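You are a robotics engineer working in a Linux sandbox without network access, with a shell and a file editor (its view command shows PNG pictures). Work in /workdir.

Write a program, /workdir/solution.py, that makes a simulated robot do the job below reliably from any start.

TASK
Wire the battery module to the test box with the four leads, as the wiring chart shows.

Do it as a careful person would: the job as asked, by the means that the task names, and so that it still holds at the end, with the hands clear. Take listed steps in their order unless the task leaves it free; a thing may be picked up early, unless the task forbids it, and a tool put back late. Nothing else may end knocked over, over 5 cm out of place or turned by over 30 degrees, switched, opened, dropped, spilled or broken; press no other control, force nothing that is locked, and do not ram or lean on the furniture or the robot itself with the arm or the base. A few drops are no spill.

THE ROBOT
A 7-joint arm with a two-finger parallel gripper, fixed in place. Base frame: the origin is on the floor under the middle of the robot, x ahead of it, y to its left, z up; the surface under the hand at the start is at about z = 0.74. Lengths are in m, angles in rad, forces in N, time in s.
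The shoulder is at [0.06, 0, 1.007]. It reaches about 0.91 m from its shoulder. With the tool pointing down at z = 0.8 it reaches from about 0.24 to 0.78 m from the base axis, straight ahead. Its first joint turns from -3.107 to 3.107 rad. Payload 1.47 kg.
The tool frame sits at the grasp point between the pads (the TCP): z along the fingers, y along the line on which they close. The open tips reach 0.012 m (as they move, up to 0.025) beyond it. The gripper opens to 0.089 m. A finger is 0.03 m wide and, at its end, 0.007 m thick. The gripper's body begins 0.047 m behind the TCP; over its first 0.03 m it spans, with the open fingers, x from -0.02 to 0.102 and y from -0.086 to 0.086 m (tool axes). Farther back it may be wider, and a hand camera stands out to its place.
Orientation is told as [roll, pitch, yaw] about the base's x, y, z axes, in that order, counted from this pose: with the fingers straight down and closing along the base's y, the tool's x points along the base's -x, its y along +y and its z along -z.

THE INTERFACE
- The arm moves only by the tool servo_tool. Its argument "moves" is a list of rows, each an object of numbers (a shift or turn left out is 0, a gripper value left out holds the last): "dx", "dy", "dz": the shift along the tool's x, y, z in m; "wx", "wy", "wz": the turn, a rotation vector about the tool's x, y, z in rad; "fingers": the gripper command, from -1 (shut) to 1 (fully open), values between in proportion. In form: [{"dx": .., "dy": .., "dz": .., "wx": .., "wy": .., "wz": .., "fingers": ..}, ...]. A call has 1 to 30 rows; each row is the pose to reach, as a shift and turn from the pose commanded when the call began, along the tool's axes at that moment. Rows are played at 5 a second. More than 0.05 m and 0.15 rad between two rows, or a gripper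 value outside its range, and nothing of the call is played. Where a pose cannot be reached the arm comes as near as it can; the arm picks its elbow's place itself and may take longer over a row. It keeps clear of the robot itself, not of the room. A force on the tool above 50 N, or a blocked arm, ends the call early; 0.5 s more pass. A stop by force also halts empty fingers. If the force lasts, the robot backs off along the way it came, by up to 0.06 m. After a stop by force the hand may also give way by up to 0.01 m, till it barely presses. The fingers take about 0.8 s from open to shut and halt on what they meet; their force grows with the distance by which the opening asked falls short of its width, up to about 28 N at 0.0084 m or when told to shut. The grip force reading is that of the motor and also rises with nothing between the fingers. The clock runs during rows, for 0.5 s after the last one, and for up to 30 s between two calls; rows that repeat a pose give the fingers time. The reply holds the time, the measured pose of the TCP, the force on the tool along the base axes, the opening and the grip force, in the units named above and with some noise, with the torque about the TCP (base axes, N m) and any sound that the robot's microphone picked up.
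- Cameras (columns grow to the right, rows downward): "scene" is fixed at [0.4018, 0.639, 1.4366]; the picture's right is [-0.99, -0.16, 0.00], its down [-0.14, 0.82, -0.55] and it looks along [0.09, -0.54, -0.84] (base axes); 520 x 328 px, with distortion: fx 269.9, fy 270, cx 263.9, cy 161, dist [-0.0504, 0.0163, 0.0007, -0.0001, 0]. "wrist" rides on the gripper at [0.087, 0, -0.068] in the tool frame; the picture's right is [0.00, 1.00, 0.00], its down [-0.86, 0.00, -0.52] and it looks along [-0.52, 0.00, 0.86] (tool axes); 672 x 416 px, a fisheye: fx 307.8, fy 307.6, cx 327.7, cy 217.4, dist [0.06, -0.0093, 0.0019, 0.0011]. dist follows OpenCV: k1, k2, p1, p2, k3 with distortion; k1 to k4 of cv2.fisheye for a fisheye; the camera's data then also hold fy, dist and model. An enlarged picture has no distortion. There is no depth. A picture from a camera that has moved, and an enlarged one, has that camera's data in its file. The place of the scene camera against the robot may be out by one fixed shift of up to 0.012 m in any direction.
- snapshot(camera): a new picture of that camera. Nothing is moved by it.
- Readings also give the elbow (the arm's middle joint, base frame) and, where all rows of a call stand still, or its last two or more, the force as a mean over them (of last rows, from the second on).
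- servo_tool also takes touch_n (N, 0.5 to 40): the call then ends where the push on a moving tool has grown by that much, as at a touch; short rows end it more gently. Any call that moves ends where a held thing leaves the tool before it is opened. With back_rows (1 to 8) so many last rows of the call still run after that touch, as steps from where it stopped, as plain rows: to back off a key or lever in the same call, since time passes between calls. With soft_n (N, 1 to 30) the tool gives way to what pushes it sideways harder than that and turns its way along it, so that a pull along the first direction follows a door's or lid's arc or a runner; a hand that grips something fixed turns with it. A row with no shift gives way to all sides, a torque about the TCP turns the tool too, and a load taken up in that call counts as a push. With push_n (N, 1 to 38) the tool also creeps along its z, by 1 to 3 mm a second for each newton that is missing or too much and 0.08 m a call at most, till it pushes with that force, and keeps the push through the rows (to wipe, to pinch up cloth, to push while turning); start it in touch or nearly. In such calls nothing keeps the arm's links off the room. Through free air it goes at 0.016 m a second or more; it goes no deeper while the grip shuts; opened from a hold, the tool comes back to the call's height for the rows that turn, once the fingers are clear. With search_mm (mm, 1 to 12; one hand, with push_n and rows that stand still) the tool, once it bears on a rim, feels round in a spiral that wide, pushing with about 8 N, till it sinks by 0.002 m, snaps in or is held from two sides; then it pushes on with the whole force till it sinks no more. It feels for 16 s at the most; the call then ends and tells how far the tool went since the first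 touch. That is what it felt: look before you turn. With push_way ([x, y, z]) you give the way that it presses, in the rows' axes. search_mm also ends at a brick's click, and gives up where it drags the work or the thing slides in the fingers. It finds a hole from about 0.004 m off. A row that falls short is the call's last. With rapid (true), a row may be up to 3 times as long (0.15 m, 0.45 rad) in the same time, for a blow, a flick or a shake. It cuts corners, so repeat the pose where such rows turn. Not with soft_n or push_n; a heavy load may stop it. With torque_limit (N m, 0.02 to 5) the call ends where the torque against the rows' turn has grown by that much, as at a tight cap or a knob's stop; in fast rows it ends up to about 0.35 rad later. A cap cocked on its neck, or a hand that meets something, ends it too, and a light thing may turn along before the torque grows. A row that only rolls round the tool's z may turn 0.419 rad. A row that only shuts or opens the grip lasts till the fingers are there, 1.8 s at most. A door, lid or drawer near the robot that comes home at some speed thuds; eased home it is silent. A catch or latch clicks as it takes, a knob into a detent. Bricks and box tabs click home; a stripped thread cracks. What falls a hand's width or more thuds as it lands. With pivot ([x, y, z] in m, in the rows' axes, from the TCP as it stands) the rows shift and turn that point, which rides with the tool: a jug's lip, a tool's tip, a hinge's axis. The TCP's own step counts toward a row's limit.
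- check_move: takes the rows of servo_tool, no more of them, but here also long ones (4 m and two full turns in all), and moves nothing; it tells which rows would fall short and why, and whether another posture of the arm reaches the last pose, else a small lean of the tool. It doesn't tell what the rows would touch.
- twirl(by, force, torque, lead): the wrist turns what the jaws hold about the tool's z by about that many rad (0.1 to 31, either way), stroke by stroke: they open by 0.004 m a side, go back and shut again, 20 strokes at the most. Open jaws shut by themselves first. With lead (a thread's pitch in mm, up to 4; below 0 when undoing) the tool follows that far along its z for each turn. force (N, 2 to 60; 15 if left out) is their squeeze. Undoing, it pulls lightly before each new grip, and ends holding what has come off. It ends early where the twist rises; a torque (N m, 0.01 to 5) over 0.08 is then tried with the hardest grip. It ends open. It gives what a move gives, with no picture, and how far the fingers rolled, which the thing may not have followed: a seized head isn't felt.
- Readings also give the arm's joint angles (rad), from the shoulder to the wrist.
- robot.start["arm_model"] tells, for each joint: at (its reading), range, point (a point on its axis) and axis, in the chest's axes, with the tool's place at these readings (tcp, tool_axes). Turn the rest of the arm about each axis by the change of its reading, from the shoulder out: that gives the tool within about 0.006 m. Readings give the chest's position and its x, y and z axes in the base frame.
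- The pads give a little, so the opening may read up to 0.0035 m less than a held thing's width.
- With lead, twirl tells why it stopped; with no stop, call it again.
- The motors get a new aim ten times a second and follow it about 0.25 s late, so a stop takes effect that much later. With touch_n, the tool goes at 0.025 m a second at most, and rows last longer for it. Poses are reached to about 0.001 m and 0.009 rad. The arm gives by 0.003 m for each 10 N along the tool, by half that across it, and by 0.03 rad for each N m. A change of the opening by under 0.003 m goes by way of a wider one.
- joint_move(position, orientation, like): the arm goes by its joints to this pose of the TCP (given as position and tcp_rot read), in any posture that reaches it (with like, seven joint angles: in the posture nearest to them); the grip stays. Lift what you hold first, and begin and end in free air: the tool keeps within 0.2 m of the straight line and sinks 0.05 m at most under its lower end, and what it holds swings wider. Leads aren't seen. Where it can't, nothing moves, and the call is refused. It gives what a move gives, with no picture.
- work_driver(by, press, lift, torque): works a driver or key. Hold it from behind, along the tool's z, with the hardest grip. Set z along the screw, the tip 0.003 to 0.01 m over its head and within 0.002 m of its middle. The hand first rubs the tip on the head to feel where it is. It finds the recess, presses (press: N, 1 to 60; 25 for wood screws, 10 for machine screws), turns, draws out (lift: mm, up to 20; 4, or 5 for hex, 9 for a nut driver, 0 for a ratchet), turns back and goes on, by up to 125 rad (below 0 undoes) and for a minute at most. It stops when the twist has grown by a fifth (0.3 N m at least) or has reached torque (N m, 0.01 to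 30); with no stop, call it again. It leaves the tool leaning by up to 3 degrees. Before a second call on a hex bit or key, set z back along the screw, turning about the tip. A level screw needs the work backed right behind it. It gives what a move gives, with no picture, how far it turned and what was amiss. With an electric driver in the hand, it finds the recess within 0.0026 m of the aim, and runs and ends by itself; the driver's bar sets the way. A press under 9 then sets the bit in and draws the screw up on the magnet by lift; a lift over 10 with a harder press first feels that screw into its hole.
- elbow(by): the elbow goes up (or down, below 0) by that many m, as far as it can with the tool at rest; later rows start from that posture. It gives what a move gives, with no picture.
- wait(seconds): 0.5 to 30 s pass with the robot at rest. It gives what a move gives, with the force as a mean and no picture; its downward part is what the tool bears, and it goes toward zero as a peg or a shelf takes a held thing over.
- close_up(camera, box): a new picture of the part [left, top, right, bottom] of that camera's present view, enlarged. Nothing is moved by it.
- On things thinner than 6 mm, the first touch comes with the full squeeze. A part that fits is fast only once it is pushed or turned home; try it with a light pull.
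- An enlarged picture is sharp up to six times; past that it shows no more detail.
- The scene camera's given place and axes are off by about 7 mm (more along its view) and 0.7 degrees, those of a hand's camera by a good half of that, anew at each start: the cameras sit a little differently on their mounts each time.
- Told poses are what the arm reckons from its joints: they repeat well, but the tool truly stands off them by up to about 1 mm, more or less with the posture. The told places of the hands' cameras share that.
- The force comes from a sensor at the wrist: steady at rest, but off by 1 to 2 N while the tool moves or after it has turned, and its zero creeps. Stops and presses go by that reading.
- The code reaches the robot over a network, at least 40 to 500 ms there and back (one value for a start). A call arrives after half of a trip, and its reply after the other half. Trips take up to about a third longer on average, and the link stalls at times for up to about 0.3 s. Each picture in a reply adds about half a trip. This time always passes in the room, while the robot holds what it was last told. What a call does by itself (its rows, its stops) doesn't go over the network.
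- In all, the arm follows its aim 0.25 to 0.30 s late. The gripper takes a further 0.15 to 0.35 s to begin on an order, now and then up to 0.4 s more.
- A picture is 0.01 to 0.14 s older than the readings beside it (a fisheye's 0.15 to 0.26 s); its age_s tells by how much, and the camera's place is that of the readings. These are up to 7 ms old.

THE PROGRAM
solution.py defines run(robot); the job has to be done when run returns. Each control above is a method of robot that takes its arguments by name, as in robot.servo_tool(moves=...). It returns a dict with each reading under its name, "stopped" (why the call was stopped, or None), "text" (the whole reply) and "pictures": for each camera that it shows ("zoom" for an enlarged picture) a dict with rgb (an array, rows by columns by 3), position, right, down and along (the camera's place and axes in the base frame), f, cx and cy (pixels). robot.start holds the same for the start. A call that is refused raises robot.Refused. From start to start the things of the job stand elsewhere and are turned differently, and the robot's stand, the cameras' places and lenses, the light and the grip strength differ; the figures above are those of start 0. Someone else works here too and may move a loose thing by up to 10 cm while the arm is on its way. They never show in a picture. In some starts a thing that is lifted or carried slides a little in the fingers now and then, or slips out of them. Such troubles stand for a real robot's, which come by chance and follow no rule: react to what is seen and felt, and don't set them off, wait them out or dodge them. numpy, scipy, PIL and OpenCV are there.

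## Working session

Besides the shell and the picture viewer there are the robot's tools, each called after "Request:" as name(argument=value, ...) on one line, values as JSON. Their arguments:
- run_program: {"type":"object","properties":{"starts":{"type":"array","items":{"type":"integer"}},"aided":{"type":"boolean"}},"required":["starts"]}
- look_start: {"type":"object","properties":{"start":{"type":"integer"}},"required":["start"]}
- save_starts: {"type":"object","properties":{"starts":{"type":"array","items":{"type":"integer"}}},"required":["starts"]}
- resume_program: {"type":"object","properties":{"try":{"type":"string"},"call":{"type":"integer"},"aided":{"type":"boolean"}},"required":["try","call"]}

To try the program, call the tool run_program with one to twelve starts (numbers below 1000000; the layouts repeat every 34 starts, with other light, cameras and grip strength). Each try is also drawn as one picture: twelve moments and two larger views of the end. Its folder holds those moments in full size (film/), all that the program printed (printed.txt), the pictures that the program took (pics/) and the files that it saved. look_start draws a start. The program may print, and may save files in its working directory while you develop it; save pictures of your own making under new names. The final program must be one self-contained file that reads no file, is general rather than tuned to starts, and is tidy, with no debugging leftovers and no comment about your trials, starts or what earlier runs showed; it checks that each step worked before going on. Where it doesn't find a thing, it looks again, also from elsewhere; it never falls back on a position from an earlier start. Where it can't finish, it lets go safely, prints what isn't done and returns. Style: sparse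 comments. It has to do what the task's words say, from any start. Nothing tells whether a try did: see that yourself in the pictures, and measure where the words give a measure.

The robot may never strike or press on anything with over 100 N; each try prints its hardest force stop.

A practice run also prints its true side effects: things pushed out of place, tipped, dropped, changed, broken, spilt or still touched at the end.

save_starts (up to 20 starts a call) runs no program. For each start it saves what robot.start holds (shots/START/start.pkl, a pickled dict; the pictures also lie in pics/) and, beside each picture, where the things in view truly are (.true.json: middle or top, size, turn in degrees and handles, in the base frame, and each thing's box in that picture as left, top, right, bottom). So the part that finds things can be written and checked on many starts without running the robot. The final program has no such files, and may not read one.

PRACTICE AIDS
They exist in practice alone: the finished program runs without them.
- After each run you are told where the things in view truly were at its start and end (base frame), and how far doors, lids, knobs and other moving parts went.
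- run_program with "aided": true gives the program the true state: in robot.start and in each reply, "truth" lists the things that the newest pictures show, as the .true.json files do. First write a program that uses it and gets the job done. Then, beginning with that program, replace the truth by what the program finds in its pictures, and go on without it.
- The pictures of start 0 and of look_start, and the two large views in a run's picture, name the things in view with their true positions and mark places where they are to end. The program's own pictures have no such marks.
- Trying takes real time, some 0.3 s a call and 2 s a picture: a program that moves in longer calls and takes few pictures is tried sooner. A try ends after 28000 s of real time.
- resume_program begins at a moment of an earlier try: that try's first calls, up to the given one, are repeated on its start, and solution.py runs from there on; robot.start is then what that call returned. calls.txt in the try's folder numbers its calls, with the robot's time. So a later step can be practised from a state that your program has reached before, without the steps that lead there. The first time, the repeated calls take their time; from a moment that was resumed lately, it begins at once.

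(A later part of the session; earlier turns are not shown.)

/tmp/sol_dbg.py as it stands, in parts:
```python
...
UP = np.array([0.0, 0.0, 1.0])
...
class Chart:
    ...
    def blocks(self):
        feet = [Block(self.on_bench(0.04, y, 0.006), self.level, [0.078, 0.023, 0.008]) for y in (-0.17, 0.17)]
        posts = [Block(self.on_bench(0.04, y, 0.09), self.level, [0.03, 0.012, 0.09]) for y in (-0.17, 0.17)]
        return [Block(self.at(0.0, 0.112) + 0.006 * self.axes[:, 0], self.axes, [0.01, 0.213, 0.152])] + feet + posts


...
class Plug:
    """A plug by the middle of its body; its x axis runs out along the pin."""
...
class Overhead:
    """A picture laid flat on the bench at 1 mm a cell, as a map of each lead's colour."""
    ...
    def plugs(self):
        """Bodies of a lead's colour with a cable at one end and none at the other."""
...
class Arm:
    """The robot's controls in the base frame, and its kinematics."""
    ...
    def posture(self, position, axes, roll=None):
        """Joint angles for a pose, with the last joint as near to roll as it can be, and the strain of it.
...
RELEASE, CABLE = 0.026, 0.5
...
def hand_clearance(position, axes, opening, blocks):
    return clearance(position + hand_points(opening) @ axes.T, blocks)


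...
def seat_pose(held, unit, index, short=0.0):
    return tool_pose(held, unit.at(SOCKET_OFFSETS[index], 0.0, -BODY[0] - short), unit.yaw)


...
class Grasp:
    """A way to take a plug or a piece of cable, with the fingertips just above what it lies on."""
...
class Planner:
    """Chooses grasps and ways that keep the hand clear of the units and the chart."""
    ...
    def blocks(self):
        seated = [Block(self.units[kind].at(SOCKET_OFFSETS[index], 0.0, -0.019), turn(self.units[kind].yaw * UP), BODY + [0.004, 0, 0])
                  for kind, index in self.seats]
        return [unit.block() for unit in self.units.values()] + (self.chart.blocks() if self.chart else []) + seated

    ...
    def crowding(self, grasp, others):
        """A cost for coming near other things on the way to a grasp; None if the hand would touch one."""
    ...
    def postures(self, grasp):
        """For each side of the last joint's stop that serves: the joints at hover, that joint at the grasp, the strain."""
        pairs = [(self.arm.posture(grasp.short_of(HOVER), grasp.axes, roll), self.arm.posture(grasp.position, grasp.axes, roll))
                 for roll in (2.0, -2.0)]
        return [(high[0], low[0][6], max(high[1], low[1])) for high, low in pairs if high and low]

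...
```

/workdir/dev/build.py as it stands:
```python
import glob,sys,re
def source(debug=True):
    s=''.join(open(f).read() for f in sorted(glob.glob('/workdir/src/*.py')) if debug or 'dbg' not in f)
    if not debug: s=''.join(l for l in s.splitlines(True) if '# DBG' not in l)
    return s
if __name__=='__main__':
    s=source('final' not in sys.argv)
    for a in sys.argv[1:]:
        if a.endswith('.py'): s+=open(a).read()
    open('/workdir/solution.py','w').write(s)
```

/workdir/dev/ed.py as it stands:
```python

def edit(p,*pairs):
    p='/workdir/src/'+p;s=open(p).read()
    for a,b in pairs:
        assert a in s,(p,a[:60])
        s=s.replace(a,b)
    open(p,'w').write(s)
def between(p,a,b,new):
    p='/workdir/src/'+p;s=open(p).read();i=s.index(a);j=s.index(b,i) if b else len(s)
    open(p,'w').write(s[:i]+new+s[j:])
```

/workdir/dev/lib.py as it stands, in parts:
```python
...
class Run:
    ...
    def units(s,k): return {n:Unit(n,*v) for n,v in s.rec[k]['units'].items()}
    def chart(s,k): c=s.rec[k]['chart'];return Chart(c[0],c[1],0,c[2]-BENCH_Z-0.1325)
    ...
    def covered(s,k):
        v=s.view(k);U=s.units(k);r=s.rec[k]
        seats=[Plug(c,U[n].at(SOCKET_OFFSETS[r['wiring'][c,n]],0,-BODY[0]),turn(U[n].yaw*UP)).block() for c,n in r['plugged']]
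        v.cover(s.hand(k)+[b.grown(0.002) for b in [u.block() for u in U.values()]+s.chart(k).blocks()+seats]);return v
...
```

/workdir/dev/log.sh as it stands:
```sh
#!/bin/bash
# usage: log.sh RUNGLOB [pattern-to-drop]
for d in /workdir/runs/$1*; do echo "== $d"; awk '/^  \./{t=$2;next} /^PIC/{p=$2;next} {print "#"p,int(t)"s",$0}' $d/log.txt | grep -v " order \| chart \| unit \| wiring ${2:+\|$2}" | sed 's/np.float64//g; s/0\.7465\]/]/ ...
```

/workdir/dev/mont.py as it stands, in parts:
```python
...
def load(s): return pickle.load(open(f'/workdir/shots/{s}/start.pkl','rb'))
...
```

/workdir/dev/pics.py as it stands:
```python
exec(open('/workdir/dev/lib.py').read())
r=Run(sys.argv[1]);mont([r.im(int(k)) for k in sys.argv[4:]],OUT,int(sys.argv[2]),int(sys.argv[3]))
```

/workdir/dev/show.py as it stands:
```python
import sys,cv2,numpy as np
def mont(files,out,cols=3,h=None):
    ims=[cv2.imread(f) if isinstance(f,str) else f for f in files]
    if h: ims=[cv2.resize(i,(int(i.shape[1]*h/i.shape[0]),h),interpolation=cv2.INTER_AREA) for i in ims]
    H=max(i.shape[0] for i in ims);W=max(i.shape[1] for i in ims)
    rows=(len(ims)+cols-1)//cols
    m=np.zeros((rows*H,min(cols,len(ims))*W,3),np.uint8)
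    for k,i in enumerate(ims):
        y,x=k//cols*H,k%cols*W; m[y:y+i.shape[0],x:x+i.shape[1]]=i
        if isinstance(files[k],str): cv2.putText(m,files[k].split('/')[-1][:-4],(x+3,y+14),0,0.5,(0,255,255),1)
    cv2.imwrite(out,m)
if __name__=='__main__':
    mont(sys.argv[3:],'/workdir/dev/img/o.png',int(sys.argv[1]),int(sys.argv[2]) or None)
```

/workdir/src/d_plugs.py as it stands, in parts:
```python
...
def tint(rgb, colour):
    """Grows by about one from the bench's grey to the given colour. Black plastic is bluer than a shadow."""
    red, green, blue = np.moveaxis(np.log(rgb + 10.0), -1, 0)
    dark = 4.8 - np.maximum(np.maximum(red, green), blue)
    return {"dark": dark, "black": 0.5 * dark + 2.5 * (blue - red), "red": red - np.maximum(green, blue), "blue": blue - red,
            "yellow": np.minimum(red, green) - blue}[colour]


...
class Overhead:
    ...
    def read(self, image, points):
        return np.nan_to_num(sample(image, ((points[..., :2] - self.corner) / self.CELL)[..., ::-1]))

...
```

View /workdir/dev/img/o.png

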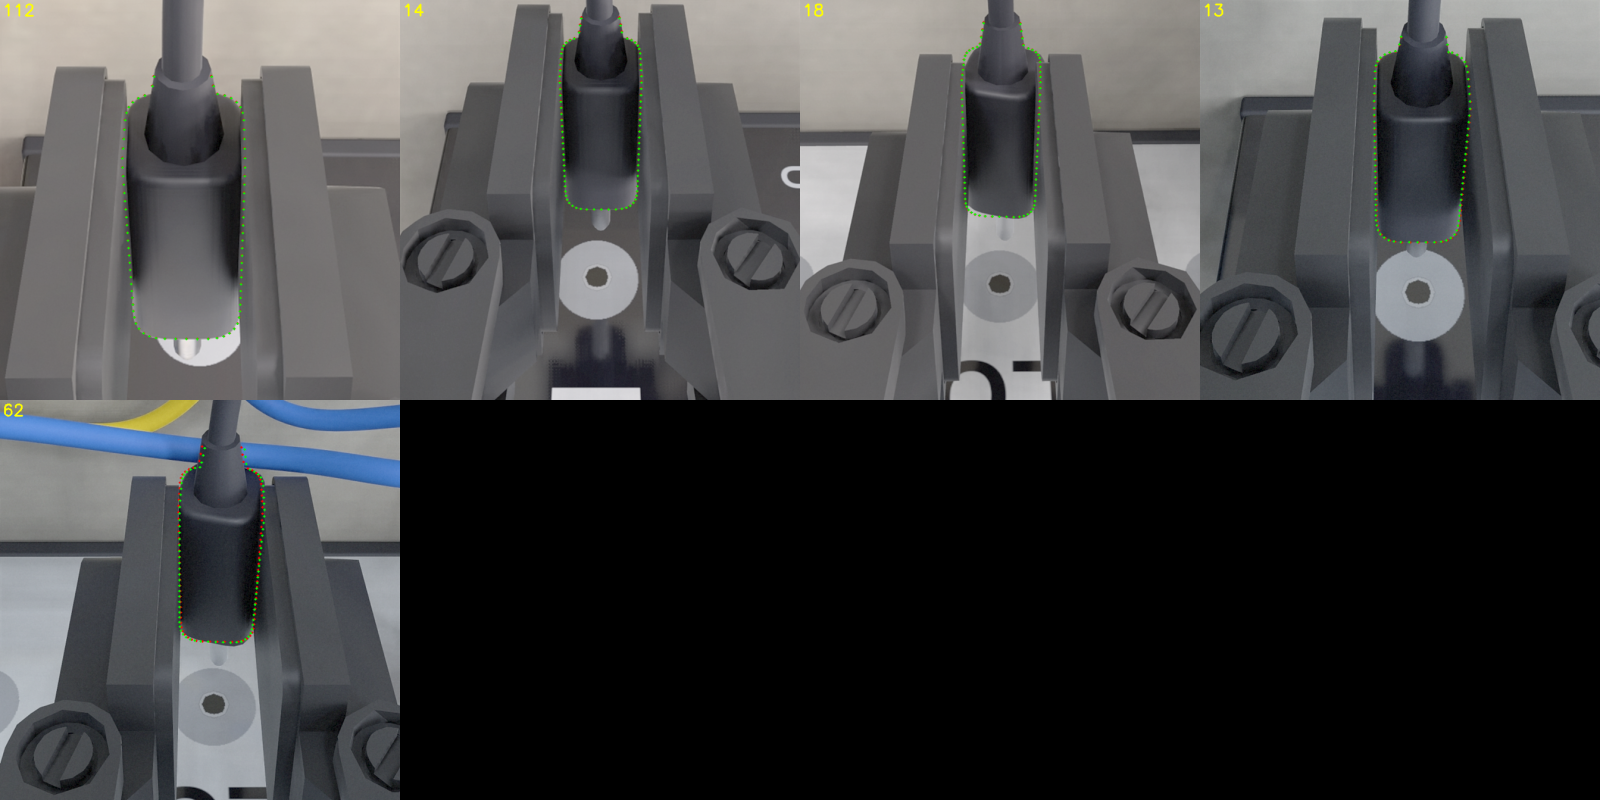

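```bash
cd /workdir && python3 - <<'E'
exec(open('/workdir/dev/ed.py').read())
edit('d_plugs.py',('''    return {"dark": dark, "black": 0.5 * dark + 2.5 * (blue - red), "red": red - np.maximum(green, blue), "blue": blue - red,
            "yellow": np.minimum(red, green) - blue}[colour]''','''    return {"dark": dark, "black": 0.7 * dark + 2 * np.clip(blue - red, -0.2, 0.3), "red": red - np.maximum(green, blue),
            "blue": blue - red, "yellow": np.minimum(red, green) - blue}[colour]'''))
E
python3 dev/pics.py 013_start33 4 380 31 32 33 34 35 36 39 40; awk '/^PIC 31/,/^PIC 37/' runs/013_start33/log.txt | cut -c1-170 | sed -n '1,200p' | grep -v "^PIC" | sed -n '14,70p'
```

```text
  . 334.7 [0.481 -0.0568 0.8434] [0.016, -0.208, -0.43] F [-0.2, 0.1, -0.4] w 0.0128 q [-0.496 -0.173 0.428 -2.698]   
  . 338.9 [0.4809 -0.0566 0.7684] [0.016, -0.208, -0.43] F [-0.5, -0.1, 0.8] w 0.0128 q [-0.386 0.105 0.171 -2.894] stopped in row 16: the force on the tool changed by as
  . 339.8 [0.4811 -0.0565 0.7684] [0.016, -0.208, -0.43] F [-0.1, 0.2, 0.4] w 0.0128 q [-0.386 0.105 0.171 -2.894]   
  . 341.8 [0.4811 -0.0565 0.7684] [0.016, -0.208, -0.43] F [0.1, 0.1, 0.2] w 0.026 q [-0.386 0.105 0.171 -2.894]   
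  . 343.1 [0.4777 -0.0553 0.7882] [0.016, -0.208, -0.428] F [0.1, 0.1, -0.1] w 0.026 q [-0.449 -0.002 0.23 -2.813]   
  . 344.7 [0.4542 -0.0467 0.9021] [0.016, -0.209, -0.429] F [-0.1, 0.0, -0.1] w 0.026 q [-0.438 -0.304 0.649 -2.587]   
scan red[ 0.49  -0.063] -27 t4.8 q0.98;
CHOICE red box [0.4898 -0.0631 0.7465] (0.0, 0.18, 0.0, 0.008, 0.024, 0.0) 0.02222 True
  . 346.6 [0.4568 -0.0466 0.9062] [0.0, -0.182, -0.464] F [0.0, 0.0, 0.2] w 0.026 q [0.014 -0.099 0.686 -2.697]   
  . 348.1 [0.4557 -0.046 0.9062] [-0.002, -0.182, -0.464] F [-0.1, -0.2, 0.1] w 0.024 q [0.012 -0.101 0.688 -2.695]   
  . 352 [0.467 -0.052 0.8364] [0.0, -0.182, -0.464] F [0.0, 0.0, 0.0] w 0.024 q [0.002 -0.145 0.447 -2.665]   
scan red[ 0.489 -0.062] -25 t4.8 q0.98;
grasp [0.4887 -0.0622 0.7465] -25.48 free 0.7462 [-0.011 0.4203 0.9073] 1 ((0.0, 0.18, 0.0, 0.004, 0.02, 0.002), 0.6100000143051147, True)
  . 354.9 [0.4703 -0.0516 0.8373] [0.0, -0.178, -0.442] F [0.1, 0.1, -0.2] w 0.0201 q [-0.002 -0.129 0.452 -2.702]   
  . 358 [0.4791 -0.055 0.7885] [0.0, -0.176, -0.442] F [0.0, 0.0, 0.0] w 0.0201 q [-0.014 -0.18 0.295 -2.663]   
  . 360.5 [0.4808 -0.0565 0.7682] [0.002, -0.176, -0.442] F [0.2, 0.0, 0.4] w 0.0201 q [-0.024 -0.206 0.232 -2.642] stopped in row 9: the force on the tool changed by as 
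  . 363.1 [0.4806 -0.0566 0.7682] [0.002, -0.176, -0.442] F [0.1, -0.2, 0.1] w 0.0145 q [-0.024 -0.204 0.232 -2.644]   
  . 364.6 [0.4691 -0.05 0.8471] [0.0, -0.178, -0.442] F [-0.1, 0.1, 0.1] w 0.0145 q [0.01 -0.122 0.485 -2.705]   
  . 367.4 [0.5017 -0.0229 0.8462] [0.0, -0.176, -0.339] F [0.0, 0.1, -0.5] w 0.0145 q [0.04 -0.11 0.496 -2.752]   
  . 370.2 [0.5206 -0.03 0.8081] [0.0, -0.18, -0.333] F [-0.2, 0.0, 0.0] w 0.0145 q [0.028 -0.138 0.387 -2.747]   
held red [-0.0056 -0. 0.023] 0.0145 change [0.0003 -0.0004 -0.002 0.0009 0.3027 -0.0363] 0.725
hole [0. 0.0004 -0.0006] tip -0.1199
  . 373.1 [0.5253 -0.0303 0.8098] [-0.002, -0.363, -0.297] F [-0.2, -0.1, 0.0] w 0.0145 q [-0.106 -0.468 0.124 -2.491]   
  . 374.2 [0.5274 -0.0313 0.8096] [-0.014, -0.365, -0.292] F [-0.2, 0.1, 0.0] w 0.0145 q [-0.126 -0.506 0.133 -2.456]   
  . 376.4 [0.534 -0.034 0.8104] [-0.014, -0.365, -0.292] F [-1.1, 0.2, 0.4] w 0.0145 q [-0.112 -0.48 0.14 -2.484] stopped in row 8: the force on the tool changed by as mu
in [0.0113 0.0003 -0.0039] False
  . 393.6 [0.5379 -0.0325 0.8048] [0.005, -0.351, -0.309] F [-7.3, -1.0, -1.6] w 0.0128 q [-0.066 -0.421 0.136 -2.524]   
pushed {'search_mm': 5} [0.0081 -0.0024 0.0017] False
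  . 395.3 [0.5269 -0.0297 0.8136] [0.009, -0.363, -0.304] F [0.1, 0.3, -0.1] w 0.0128 q [-0.07 -0.436 0.131 -2.512]   
  . 396.9 [0.5163 -0.0273 0.807] [-0.003, -0.366, -0.3] F [-0.1, 0.2, -0.1] w 0.0128 q [-0.124 -0.552 0.112 -2.409]   
TROUBLE the socket for the red lead is not in sight
  . 399.8 [0.477 -0.0256 0.8068] [-0.003, -0.366, -0.3] F [-0.1, -0.1, -0.1] w 0.0128 q [-0.169 -0.693 0.089 -2.3]   
  . 402.6 [0.4772 -0.0255 0.7696] [-0.003, -0.366, -0.3] F [0.5, -0.1, 2.3] w 0.0128 q [-0.342 -1.122 -0.023 -1.904] stopped in row 9: the force on the tool changed by as
  . 403.5 [0.4768 -0.0254 0.7696] [-0.004, -0.365, -0.3] F [0.3, -0.1, 2.1] w 0.0128 q [-0.342 -1.121 -0.023 -1.906]   
  . 405.5 [0.4768 -0.0254 0.7696] [-0.004, -0.365, -0.3] F [-0.1, 0.1, 0.0] w 0.026 q [-0.342 -1.122 -0.023 -1.904]   
  . 406.8 [0.4692 -0.0237 0.7886] [-0.004, -0.367, -0.3] F [-0.3, 0.0, 0.0] w 0.026 q [-0.243 -0.935 0.035 -2.086]   
  . 408.4 [0.4303 -0.0105 0.8976] [-0.004, -0.368, -0.3] F [-0.1, 0.0, 0.3] w 0.026 q [-0.197 -0.433 0.464 -2.503]   
```

View /workdir/dev/img/o.png

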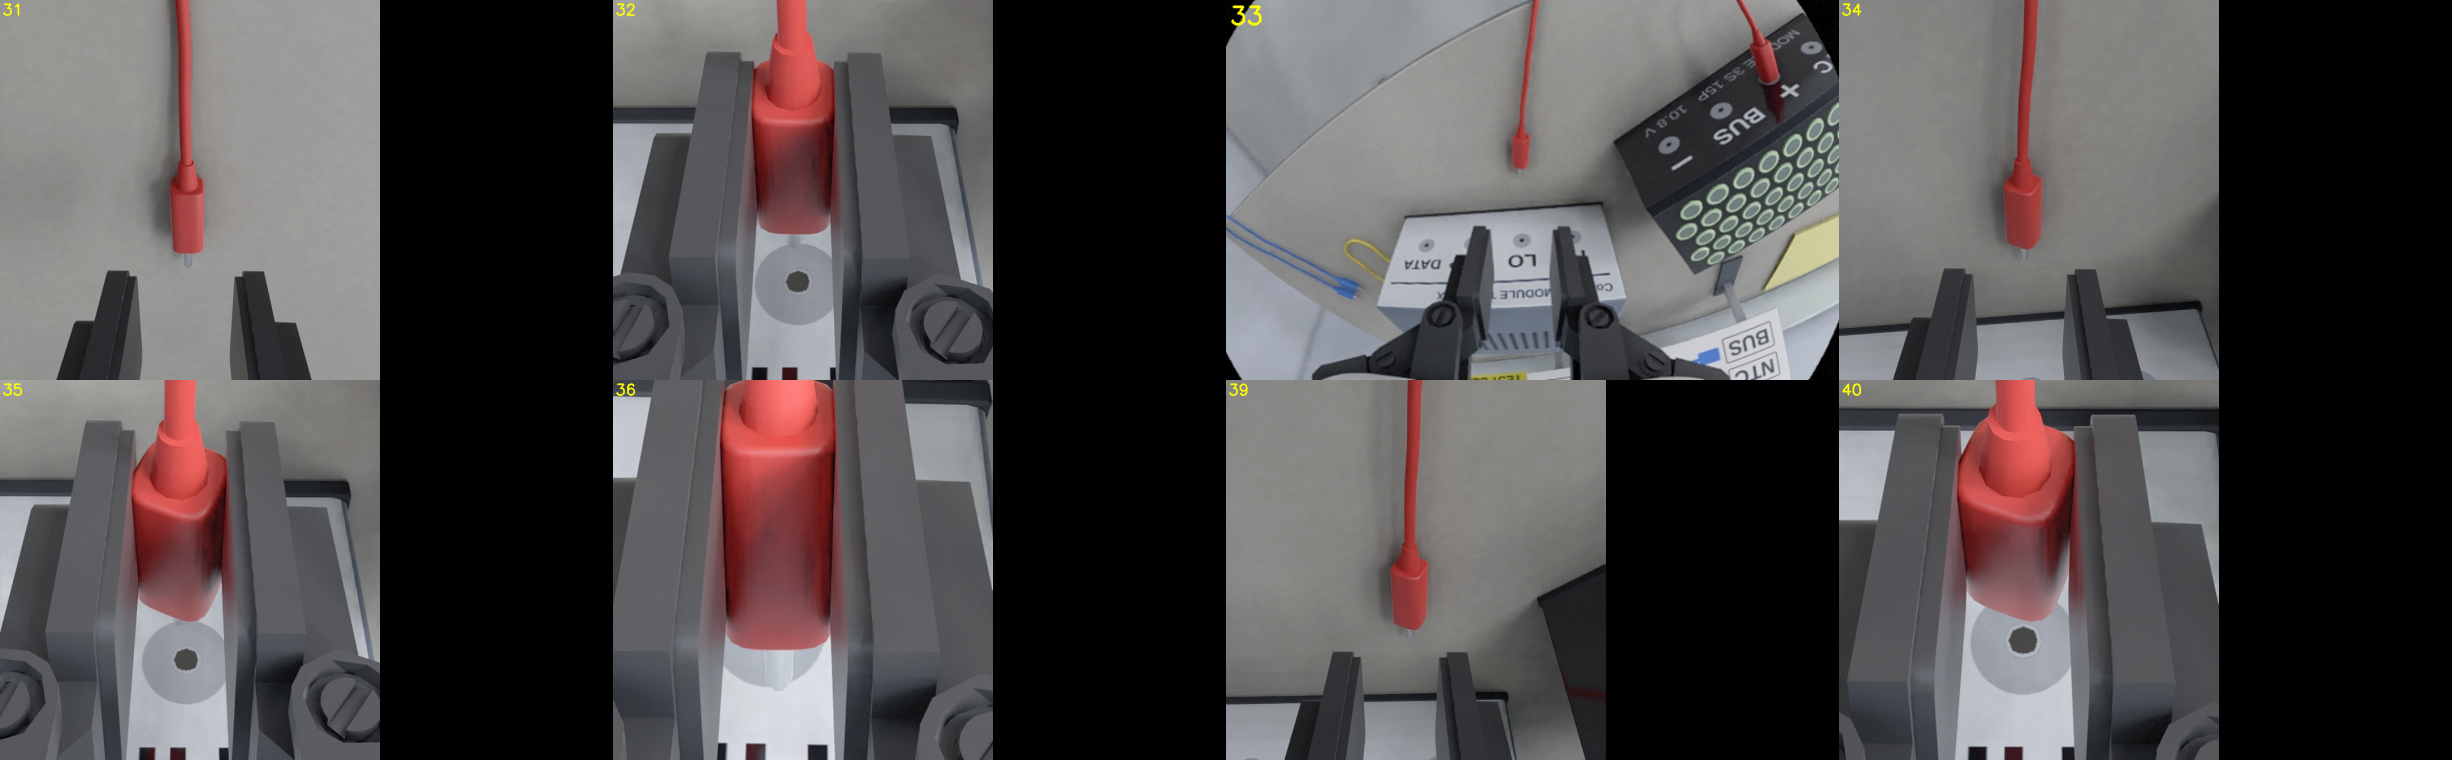

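```bash
cd /workdir && awk '/^PIC 44/,/^PIC 45/' runs/013_start33/log.txt | cut -c1-190 | head -14; echo; awk '/^PIC 52/,/^PIC 53/' runs/013_start7/log.txt | cut -c1-190 | head -14; cat > dev/t_why.py <<'E'
exec(open('/workdir/dev/lib.py').read())
class FakeRobot:
    def __init__(s,n): s.start=pickle.load(open(f'/workdir/shots/{n}/start.pkl','rb'))
def planner(r,k,n):
    P=Planner(Arm(FakeRobot(n%34)));P.units.update(r.units(k));P.chart=r.chart(k);rec=r.rec[k]
    P.seats=[(kind,rec['wiring'][c,kind]) for c,kind in rec['plugged']];return P
if __name__=='__main__' and len(sys.argv)>1:
    r=Run(sys.argv[1]);k=int(sys.argv[2]);P=planner(r,k,int(sys.argv[1].split('start')[1]));c,kind=sys.argv[3:5]
    o=Overhead(r.covered(k),r.chart(k));pl=o.plugs();u=P.units[kind];i=r.rec[k]['wiring'][c,kind]
    for p in pl:
      if p.colour==c:
        print(p.centre,np.degrees(p.yaw))
        for lean in (0.38,0.28,0.18,0.08,-0.06):
            g=Grasp(p,0.0,lean,0.0,0.008,0.024,0.0)
            pos,ax=seat_pose(g.held,u,i)
            print(lean,'crowd',P.crowding(g,pl),'post',[(round(x[1],2),round(x[2],2)) for x in P.postures(g)],'room',round(hand_clearance(pos,ax,RELEASE,P.blocks()),4),
              [[(lambda f:f and (round(f[0][6],2),round(f[1],2)))(P.arm.posture(pp,ax,roll)) for pp in (pos,pos-0.085*u.inward+0.04*UP)] for roll in (2,-2)])
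E
python3 dev/t_why.py 013_start7 52 yellow box | sed 's/np.float64//g';python3 dev/t_why.py 013_start33 44 blue module| sed 's/np.float64//g'
```

```text
PIC 44
scan blue[ 0.61  -0.467] -28 t4.8 q1.00;
grasp [0.6103 -0.4669 0.7465] -27.67 free 0.7456 [0.0322 -0.0123 0.9994] 1 ((0.0, 0.18, 0.0, 0.008, 0.02, 0.002), 0.47, True)
  . 536.9 [0.5893 -0.4534 0.8375] [0.002, -0.18, -0.484] F [-0.1, 0.1, 0.0] w 0.0196 q [-0.051 0.103 0.862 2.848]   
  . 540.1 [0.5968 -0.4583 0.7873] [0.002, -0.18, -0.484] F [0.1, -0.1, 0.0] w 0.0196 q [-0.054 0.119 0.796 2.84]   
  . 542.6 [0.6006 -0.4576 0.769] [0.002, -0.18, -0.484] F [0.2, 0.2, 0.2] w 0.0196 q [-0.056 0.124 0.773 2.841]   
  . 544.7 [0.6006 -0.4577 0.7692] [0.002, -0.18, -0.484] F [0.1, 0.0, 0.4] w 0.0133 q [-0.056 0.124 0.771 2.841]   
  . 546.3 [0.5868 -0.4528 0.8465] [0.002, -0.178, -0.484] F [0.0, 0.3, -0.3] w 0.0133 q [-0.047 0.099 0.878 2.848]   
lay (array([ 0.57390756, -0.41914064,  0.7465    ]), np.float64(-0.6307915593565192))
  . 549.6 [0.5638 -0.4117 0.8482] [-0.002, -0.18, -0.628] F [0.1, 0.0, 0.0] w 0.0133 q [-0.105 0.098 0.759 3.021]   
  . 553.5 [0.5649 -0.4119 0.7693] [-0.002, -0.18, -0.628] F [0.0, 0.0, -0.2] w 0.0133 q [-0.206 0.248 0.616 2.927]   
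  . 554.5 [0.5647 -0.412 0.7696] [-0.002, -0.18, -0.628] F [0.0, 0.1, 0.0] w 0.0133 q [-0.206 0.248 0.616 2.927]   
  . 556.4 [0.5647 -0.412 0.7696] [-0.002, -0.18, -0.628] F [0.1, 0.0, 0.1] w 0.026 q [-0.206 0.248 0.616 2.927]   
  . 557.8 [0.5611 -0.4091 0.7886] [-0.002, -0.18, -0.628] F [0.0, -0.1, 0.0] w 0.026 q [-0.218 0.243 0.642 2.929]   

PIC 52
scan yellow[ 0.501 -0.398] -80 t4.8 q0.99;
grasp [0.5007 -0.3981 0.7465] -80.01 free 0.7451 [0.0083 -0.0018 1.] 1 ((0.0, 0.18, 0.0, 0.008, 0.02, -0.002), 1.28, False)
  . 641.5 [0.493 -0.3743 0.8363] [-0.003, -0.18, -1.394] F [0.1, -0.4, -0.2] w 0.0205 q [-0.084 -0.141 0.667 -2.318]   
  . 644.4 [0.497 -0.3827 0.7888] [-0.005, -0.181, -1.394] F [0.2, 0.3, 0.0] w 0.0205 q [-0.084 -0.148 0.572 -2.311]   
  . 647.1 [0.4953 -0.3859 0.7676] [-0.005, -0.181, -1.394] F [-0.3, 0.1, 0.7] w 0.0205 q [-0.082 -0.15 0.527 -2.311]   
  . 649 [0.4953 -0.3859 0.7678] [-0.003, -0.181, -1.394] F [-0.2, 0.0, 0.6] w 0.0132 q [-0.082 -0.15 0.527 -2.311]   
  . 650.7 [0.4947 -0.3721 0.8464] [-0.005, -0.181, -1.393] F [-0.2, 0.0, -0.2] w 0.0132 q [-0.07 -0.15 0.691 -2.313]   
lay (array([ 0.50147581, -0.40852581,  0.7465    ]), np.float64(-0.9836084990922336))
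  . 656.3 [0.4937 -0.3978 0.8454] [0.007, -0.182, -0.988] F [0.0, 0.4, -0.2] w 0.0132 q [0.04 -0.093 0.641 -2.82]   
  . 660.3 [0.4933 -0.3978 0.7685] [0.007, -0.183, -0.988] F [0.4, 0.2, 0.1] w 0.0132 q [0.03 -0.119 0.468 -2.794]   
  . 661.2 [0.4933 -0.3977 0.7687] [0.007, -0.182, -0.988] F [0.1, 0.0, 0.0] w 0.0132 q [0.03 -0.119 0.468 -2.794]   
  . 663.1 [0.4934 -0.3977 0.7687] [0.0, -0.176, -0.986] F [0.1, 0.0, 0.1] w 0.026 q [0.026 -0.124 0.48 -2.791]   
  . 664.4 [0.4911 -0.395 0.7887] [0.0, -0.176, -0.986] F [0.1, 0.1, -0.3] w 0.026 q [0.033 -0.12 0.517 -2.793]   
  . 0 [0.4231 -0.1659 1.056] [0.0, 0.0, 0.002] F [0.0, 0.0, 0.0] w 0.0889 q [0.227 0.063 1.349 2.653]   
[ 0.5007 -0.3981  0.7465] -80.01012853771786
0.38 crowd 0.18871722221725576 post [((-1.81), 0.0)] room 0.0081 [[((1.97), 0.0), ((2.02), 0.0)], [None, None]]
0.28 crowd 0.2053904584890109 post [((-2.06), 0.0)] room 0.0076 [[((2.31), 0.0), ((2.25), 0.0)], [None, None]]
0.18 crowd 0.16965222353335746 post [((-2.26), 0.0)] room 0.0072 [[((2.52), 0.0), ((2.42), 0.0)], [None, None]]
0.08 crowd 0.20953900149465368 post [((-2.39), 0.0)] room 0.0068 [[((2.64), 0.0), ((2.54), 0.0)], [None, None]]
-0.06 crowd 0 post [((-2.52), 0.0)] room -0.0033 [[((2.75), 0.0), ((2.66), 0.0)], [((-2.95), (0.59)), None]]
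  . 0 [0.534 0.0146 1.036] [0.0, 0.0, 0.0] F [0.0, 0.0, 0.0] w 0.0887 q [1.274 0.841 1.653 2.541]   
[ 0.6103 -0.4669  0.7465] -27.669354640948423
0.38 crowd 0 post [((2.72), 0.0), ((-2.95), (0.61))] room 0.0081 [[((2.65), 0.0), ((2.85), 0.0)], [None, ((-2.95), (0.49))]]
0.28 crowd 0 post [((2.81), 0.0), ((-2.95), (0.52))] room 0.0076 [[((2.91), 0.0), ((2.92), 0.0)], [((-2.95), (0.42)), ((-2.95), (0.42))]]
0.18 crowd 0 post [((2.87), 0.0), ((-2.95), (0.47))] room 0.0072 [[((2.95), (0.04)), ((2.95), (0.01))], [((-2.95), (0.34)), ((-2.95), (0.37))]]
0.08 crowd 0 post [((2.9), 0.0)] room 0.007 [[((2.95), (0.07)), ((2.95), (0.05))], [((-2.95), (0.31)), ((-2.95), (0.34))]]
-0.06 crowd 0 post [] room 0.0011 [[((2.95), (0.1)), ((2.95), (0.08))], [((-2.95), (0.28)), ((-2.95), (0.3))]]
```

```bash
cd /workdir && dev/log.sh 013_start16 " scan" | tail -22; cat dev/t_trace.py; python3 dev/t_trace.py 013_start16 yellow:39:42
```

```text
#28 513s in [.0016 .0005 .0006] False
#28 515s pushed {} [-.0039 .0003 .0014] True
#28 522s CHOICE yellow box [.6705 -.393 ] (.0, .18, .0, .008, .02, -.002) .279 True
#29 532s TROUBLE the yellow plug is not where it was seen
#34 563s trace yellow 4 24
#34 563s FETCH yellow end [.6079 -.3577 ] pinch [.4499 -.2365 .7683] -.7476 (.0, .0, .0, .0, .022, .0) 2.227 slack .4876 .3005 goal [.4254 -.0811 ]
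#35 605s CHOICE yellow box [.4607 -.2664 ] (.0, .08, .3, .004, .024, .0) 1.009 True
#36 617s grasp [.4619 -.2682 ] -93.61 free .7453 [-.0768 .2298 .9702] .9655 ((.0, .08, .3, .004, .017, .0), 2.03, True)
#37 641s held yellow [-.0053 0. .0271] .0128 change [.0063 .0006 .0002 -.0356 -.0222 .0075] .7558
#37 641s hole [-0. .0005 -.0002] tip 0
#37 649s in [.0028 -.0006 .0001] False
#37 651s pushed {} [-.0021 -.0006 .0008] True
#42 689s trace yellow 4 29
#42 689s FETCH yellow end [.5538 -.3135 ] pinch [.449 -.1573 .7757] -.3866 (3.141592653589793, -.15, .0, .0, .022, .0) 2.407 slack .4885 .2855 goal [.4557 -.171 ]
#48 759s trace yellow 4 29
#48 759s FETCH yellow end [.554 -.3133 ] pinch [.4224 -.1499 .7649] -.5027 (3.141592653589793, .0, .0, .0, .022, .0) 2.297 slack .46 .3159 goal [.4557 -.171 ]
#55 837s trace yellow 4 35
#55 837s FETCH yellow end [.5532 -.3135 ] pinch [.4525 -.1612 .7873] -.8605 (.0, .0, .0, .0, .022, .0) 2.479 slack .4738 .2807 goal [.4557 -.171 ]
#61 908s trace yellow 4 29
#61 908s FETCH yellow end [.5534 -.3136 ] pinch [.3862 -.1198 .7442] -.2002 (3.141592653589793, .0, .0, .0, .022, .0) 2.749 slack .5657 .384 goal [.4557 -.171 ]
#68 989s trace yellow 4 31
#68 989s FETCH yellow end [.5541 -.3152 ] pinch [.4514 -.2197 .7425] -.7886 (.0, .0, .0, .0, .022, .0) 2.887 slack .2489 .2104 goal [.4254 -.0811 ]
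exec(open('/workdir/dev/lib.py').read())
r=Run(sys.argv[1]);ims=[]
for a in sys.argv[2:]:
    colour,k0,k1=a.split(':');ks=range(int(k0),int(k1)+1);k=ks[-1]
    V=[r.view(j) for j in ks]
    for v,j in zip(V,ks): v.cover(r.hand(j))
    B=[u.block() for u in r.units(k).values()]+r.chart(k).blocks()
    t=time.time();cloud=trace_cable(V,colour,r.chart(k),B);P=cable_pieces(cloud,colour);print(a,len(cloud),len(P),f'{time.time()-t:.1f}s')
    for j in (ks[0],ks[-2]):
        im=r.im(j,0.8);v=V[ks.index(j)]
        for p in cloud: cv2.circle(im,tuple(np.round(v.project(p)).astype(int).tolist()),1,(0,255,0) if p[2]<0.75 else (255,0,255),-1)
        ims.append(im)
    im=np.full((416,672,3),255,np.uint8);c=np.median(cloud,0) if len(cloud) else np.zeros(3)
    px=lambda p:(int(230-(p[1]-c[1])*1000),int(208-(p[0]-c[0])*1000))
    for b in B[:2]: cv2.polylines(im,[np.array([px(b.centre+b.axes@(b.half*[i,j,0])) for i,j in((1,1),(1,-1),(-1,-1),(-1,1))])],True,(150,150,150))
    for p in cloud: cv2.circle(im,px(p),1,(0,160,0) if p[2]<0.75 else (255,0,255),-1);cv2.circle(im,(int(470+(p[2]-0.74)*1000),px(p)[1]),1,(0,0,0),-1)
    for p in P: p=p[0] if isinstance(p,tuple) else p;cv2.circle(im,px(p.centre),3,(255,0,0),1)
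    ims.append(im)
mont(ims,OUT,3,330)
yellow:39:42 264 29 1.7s
```

View /workdir/dev/img/o.png

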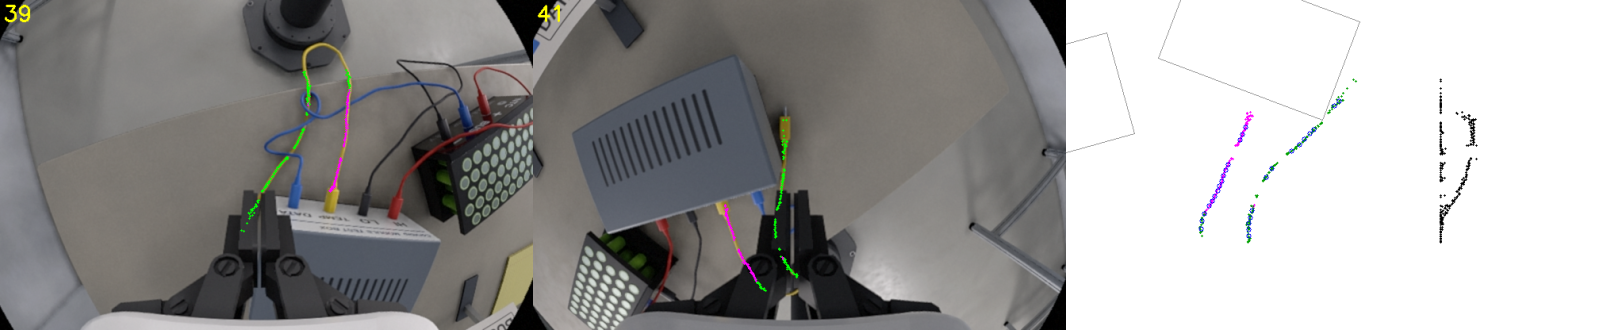

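```bash
cd /workdir && python3 dev/pics.py 013_start16 2 420 1 0; cat src/b_units.py | sed -n 1,161p | grep -n "def \|class " ; sed -n '/^def find_hole/,/^def /p' src/b_units.py
```

```text
3:class Unit:
6:    def __init__(self, kind, middle, yaw):
11:    def inward(self):
15:    def left(self):
18:    def at(self, left, up=0.0, inward=0.0):
22:    def sockets(self):
25:    def block(self):
31:def find_units(view, chart):
66:def find_disc(view, unit, index, reach=0.004):
74:    def look(image, places):
99:def adjust(units, sightings, mount, free_mount):
104:    def misfit(values):
118:def find_hole(view, unit, index):
137:def label_band(view, unit, poses):
146:def match_panel(view, unit, searches):
def find_hole(view, unit, index):
    """A socket's hole on the panel's plane, seen from close by, or None."""
    grid = lattice(np.arange(-0.012, 0.012, 0.0002), np.arange(-0.012, 0.012, 0.0002))
    points = unit.at(SOCKET_OFFSETS[index] + grid[..., 0], grid[..., 1])
    shade = cv2.GaussianBlur(np.nan_to_num(sample(view.log, view.project(points))), (0, 0), 1.5)
    radius = np.linalg.norm(lattice(np.arange(-20, 21), np.arange(-20, 21)), axis=-1) * 0.0002
    ring, core = (radius > 0.003) & (radius < 0.004), radius < 0.0013
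    contrast = (cv2.erode(shade, ring.astype(np.uint8)) - cv2.filter2D(shade, -1, core / core.sum()))[20:-20, 20:-20]
    row, col = np.unravel_index(np.argmax(contrast), contrast.shape)
    if contrast[row, col] < 0.25:
        return None
    around = shade[row:row + 41, col:col + 41]
    dark = (around < (np.median(around[ring]) + around[core].mean()) / 2) & (radius < 0.0035)
    return points[row:row + 41, col:col + 41][dark].mean(0)


LABEL_BAND = lattice(np.arange(-0.096, 0.097, 0.003), np.arange(0.011, 0.037, 0.004)).reshape(-1, 2)


def label_band(view, unit, poses):
```

View /workdir/dev/img/o.png

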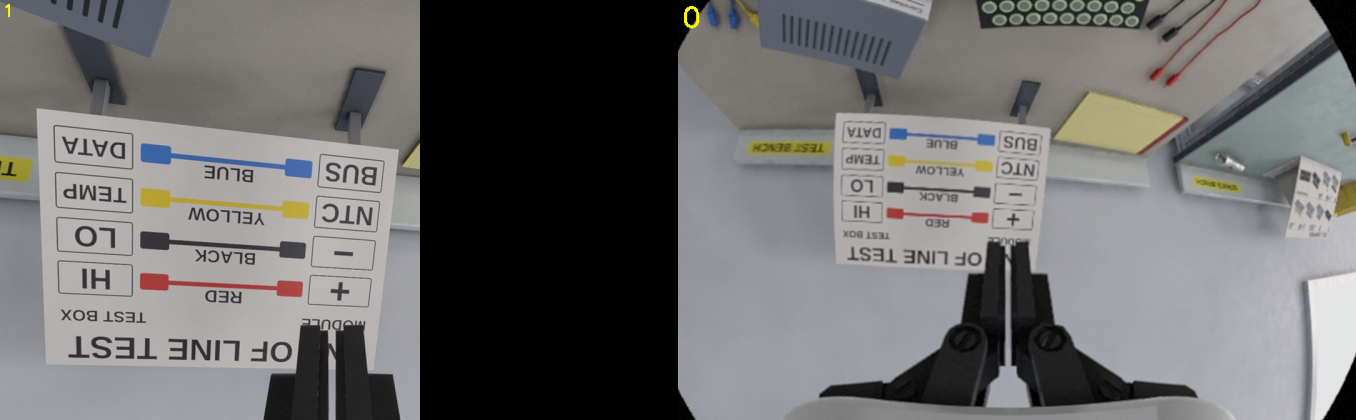

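```bash
cd /workdir && cat > dev/t_ik.py <<'E'
exec(open('/workdir/dev/t_why.py').read().split("if __name__")[0])
r=Run('013_start33');P=planner(r,44,33);u=P.units['module'];rng=np.random.default_rng(0)
for roll in (2,-2):
  for i in range(4):
    bad=0;t=time.time()
    for _ in range(60):
        g=Grasp(Plug('red',[0.5,0,0.7465],np.eye(3)),0.0,0.18+rng.normal()*0.05,0.0,0.008,0.024,0.0)
        pos,ax=seat_pose(g.held,u,i)
        res=[P.arm.posture(pp,ax,roll) for pp in (pos,pos-0.085*u.inward+0.04*UP)]
        bad+=None in res
    print(roll,i,bad,[x and (x[0].round(2),round(x[1],2)) for x in res][0],round(time.time()-t,1))
E
python3 dev/t_ik.py
```

```text
  . 0 [0.534 0.0146 1.036] [0.0, 0.0, 0.0] F [0.0, 0.0, 0.0] w 0.0887 q [1.274 0.841 1.653 2.541]   
2 0 0 (array([ 1.85,  0.22, -1.34,  2.55,  0.46,  0.43,  2.95]), np.float64(0.37)) 0.4
2 1 0 (array([ 1.91,  0.09, -1.52,  2.66,  0.29,  0.25,  2.95]), np.float64(0.22)) 0.5
2 2 23 (array([ 0.84,  0.04, -0.62,  2.6 ,  0.11,  0.35,  2.95]), np.float64(0.04)) 0.7
2 3 0 (array([0.1 , 0.07, 0.  , 2.53, 0.06, 0.43, 2.87]), 0.0) 0.2
-2 0 0 (array([ 0.45,  0.01,  0.  ,  2.64, -0.1 ,  0.27, -2.91]), 0.0) 0.3
-2 1 0 (array([-1.19,  0.07,  1.49,  2.66, -0.24,  0.26, -2.95]), np.float64(0.16)) 0.5
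-2 2 0 (array([-1.22,  0.18,  1.37,  2.59, -0.41,  0.37, -2.95]), np.float64(0.34)) 0.4
-2 3 8 (array([-1.36,  0.28,  1.36,  2.57, -0.59,  0.38, -2.95]), np.float64(0.54)) 0.4
```

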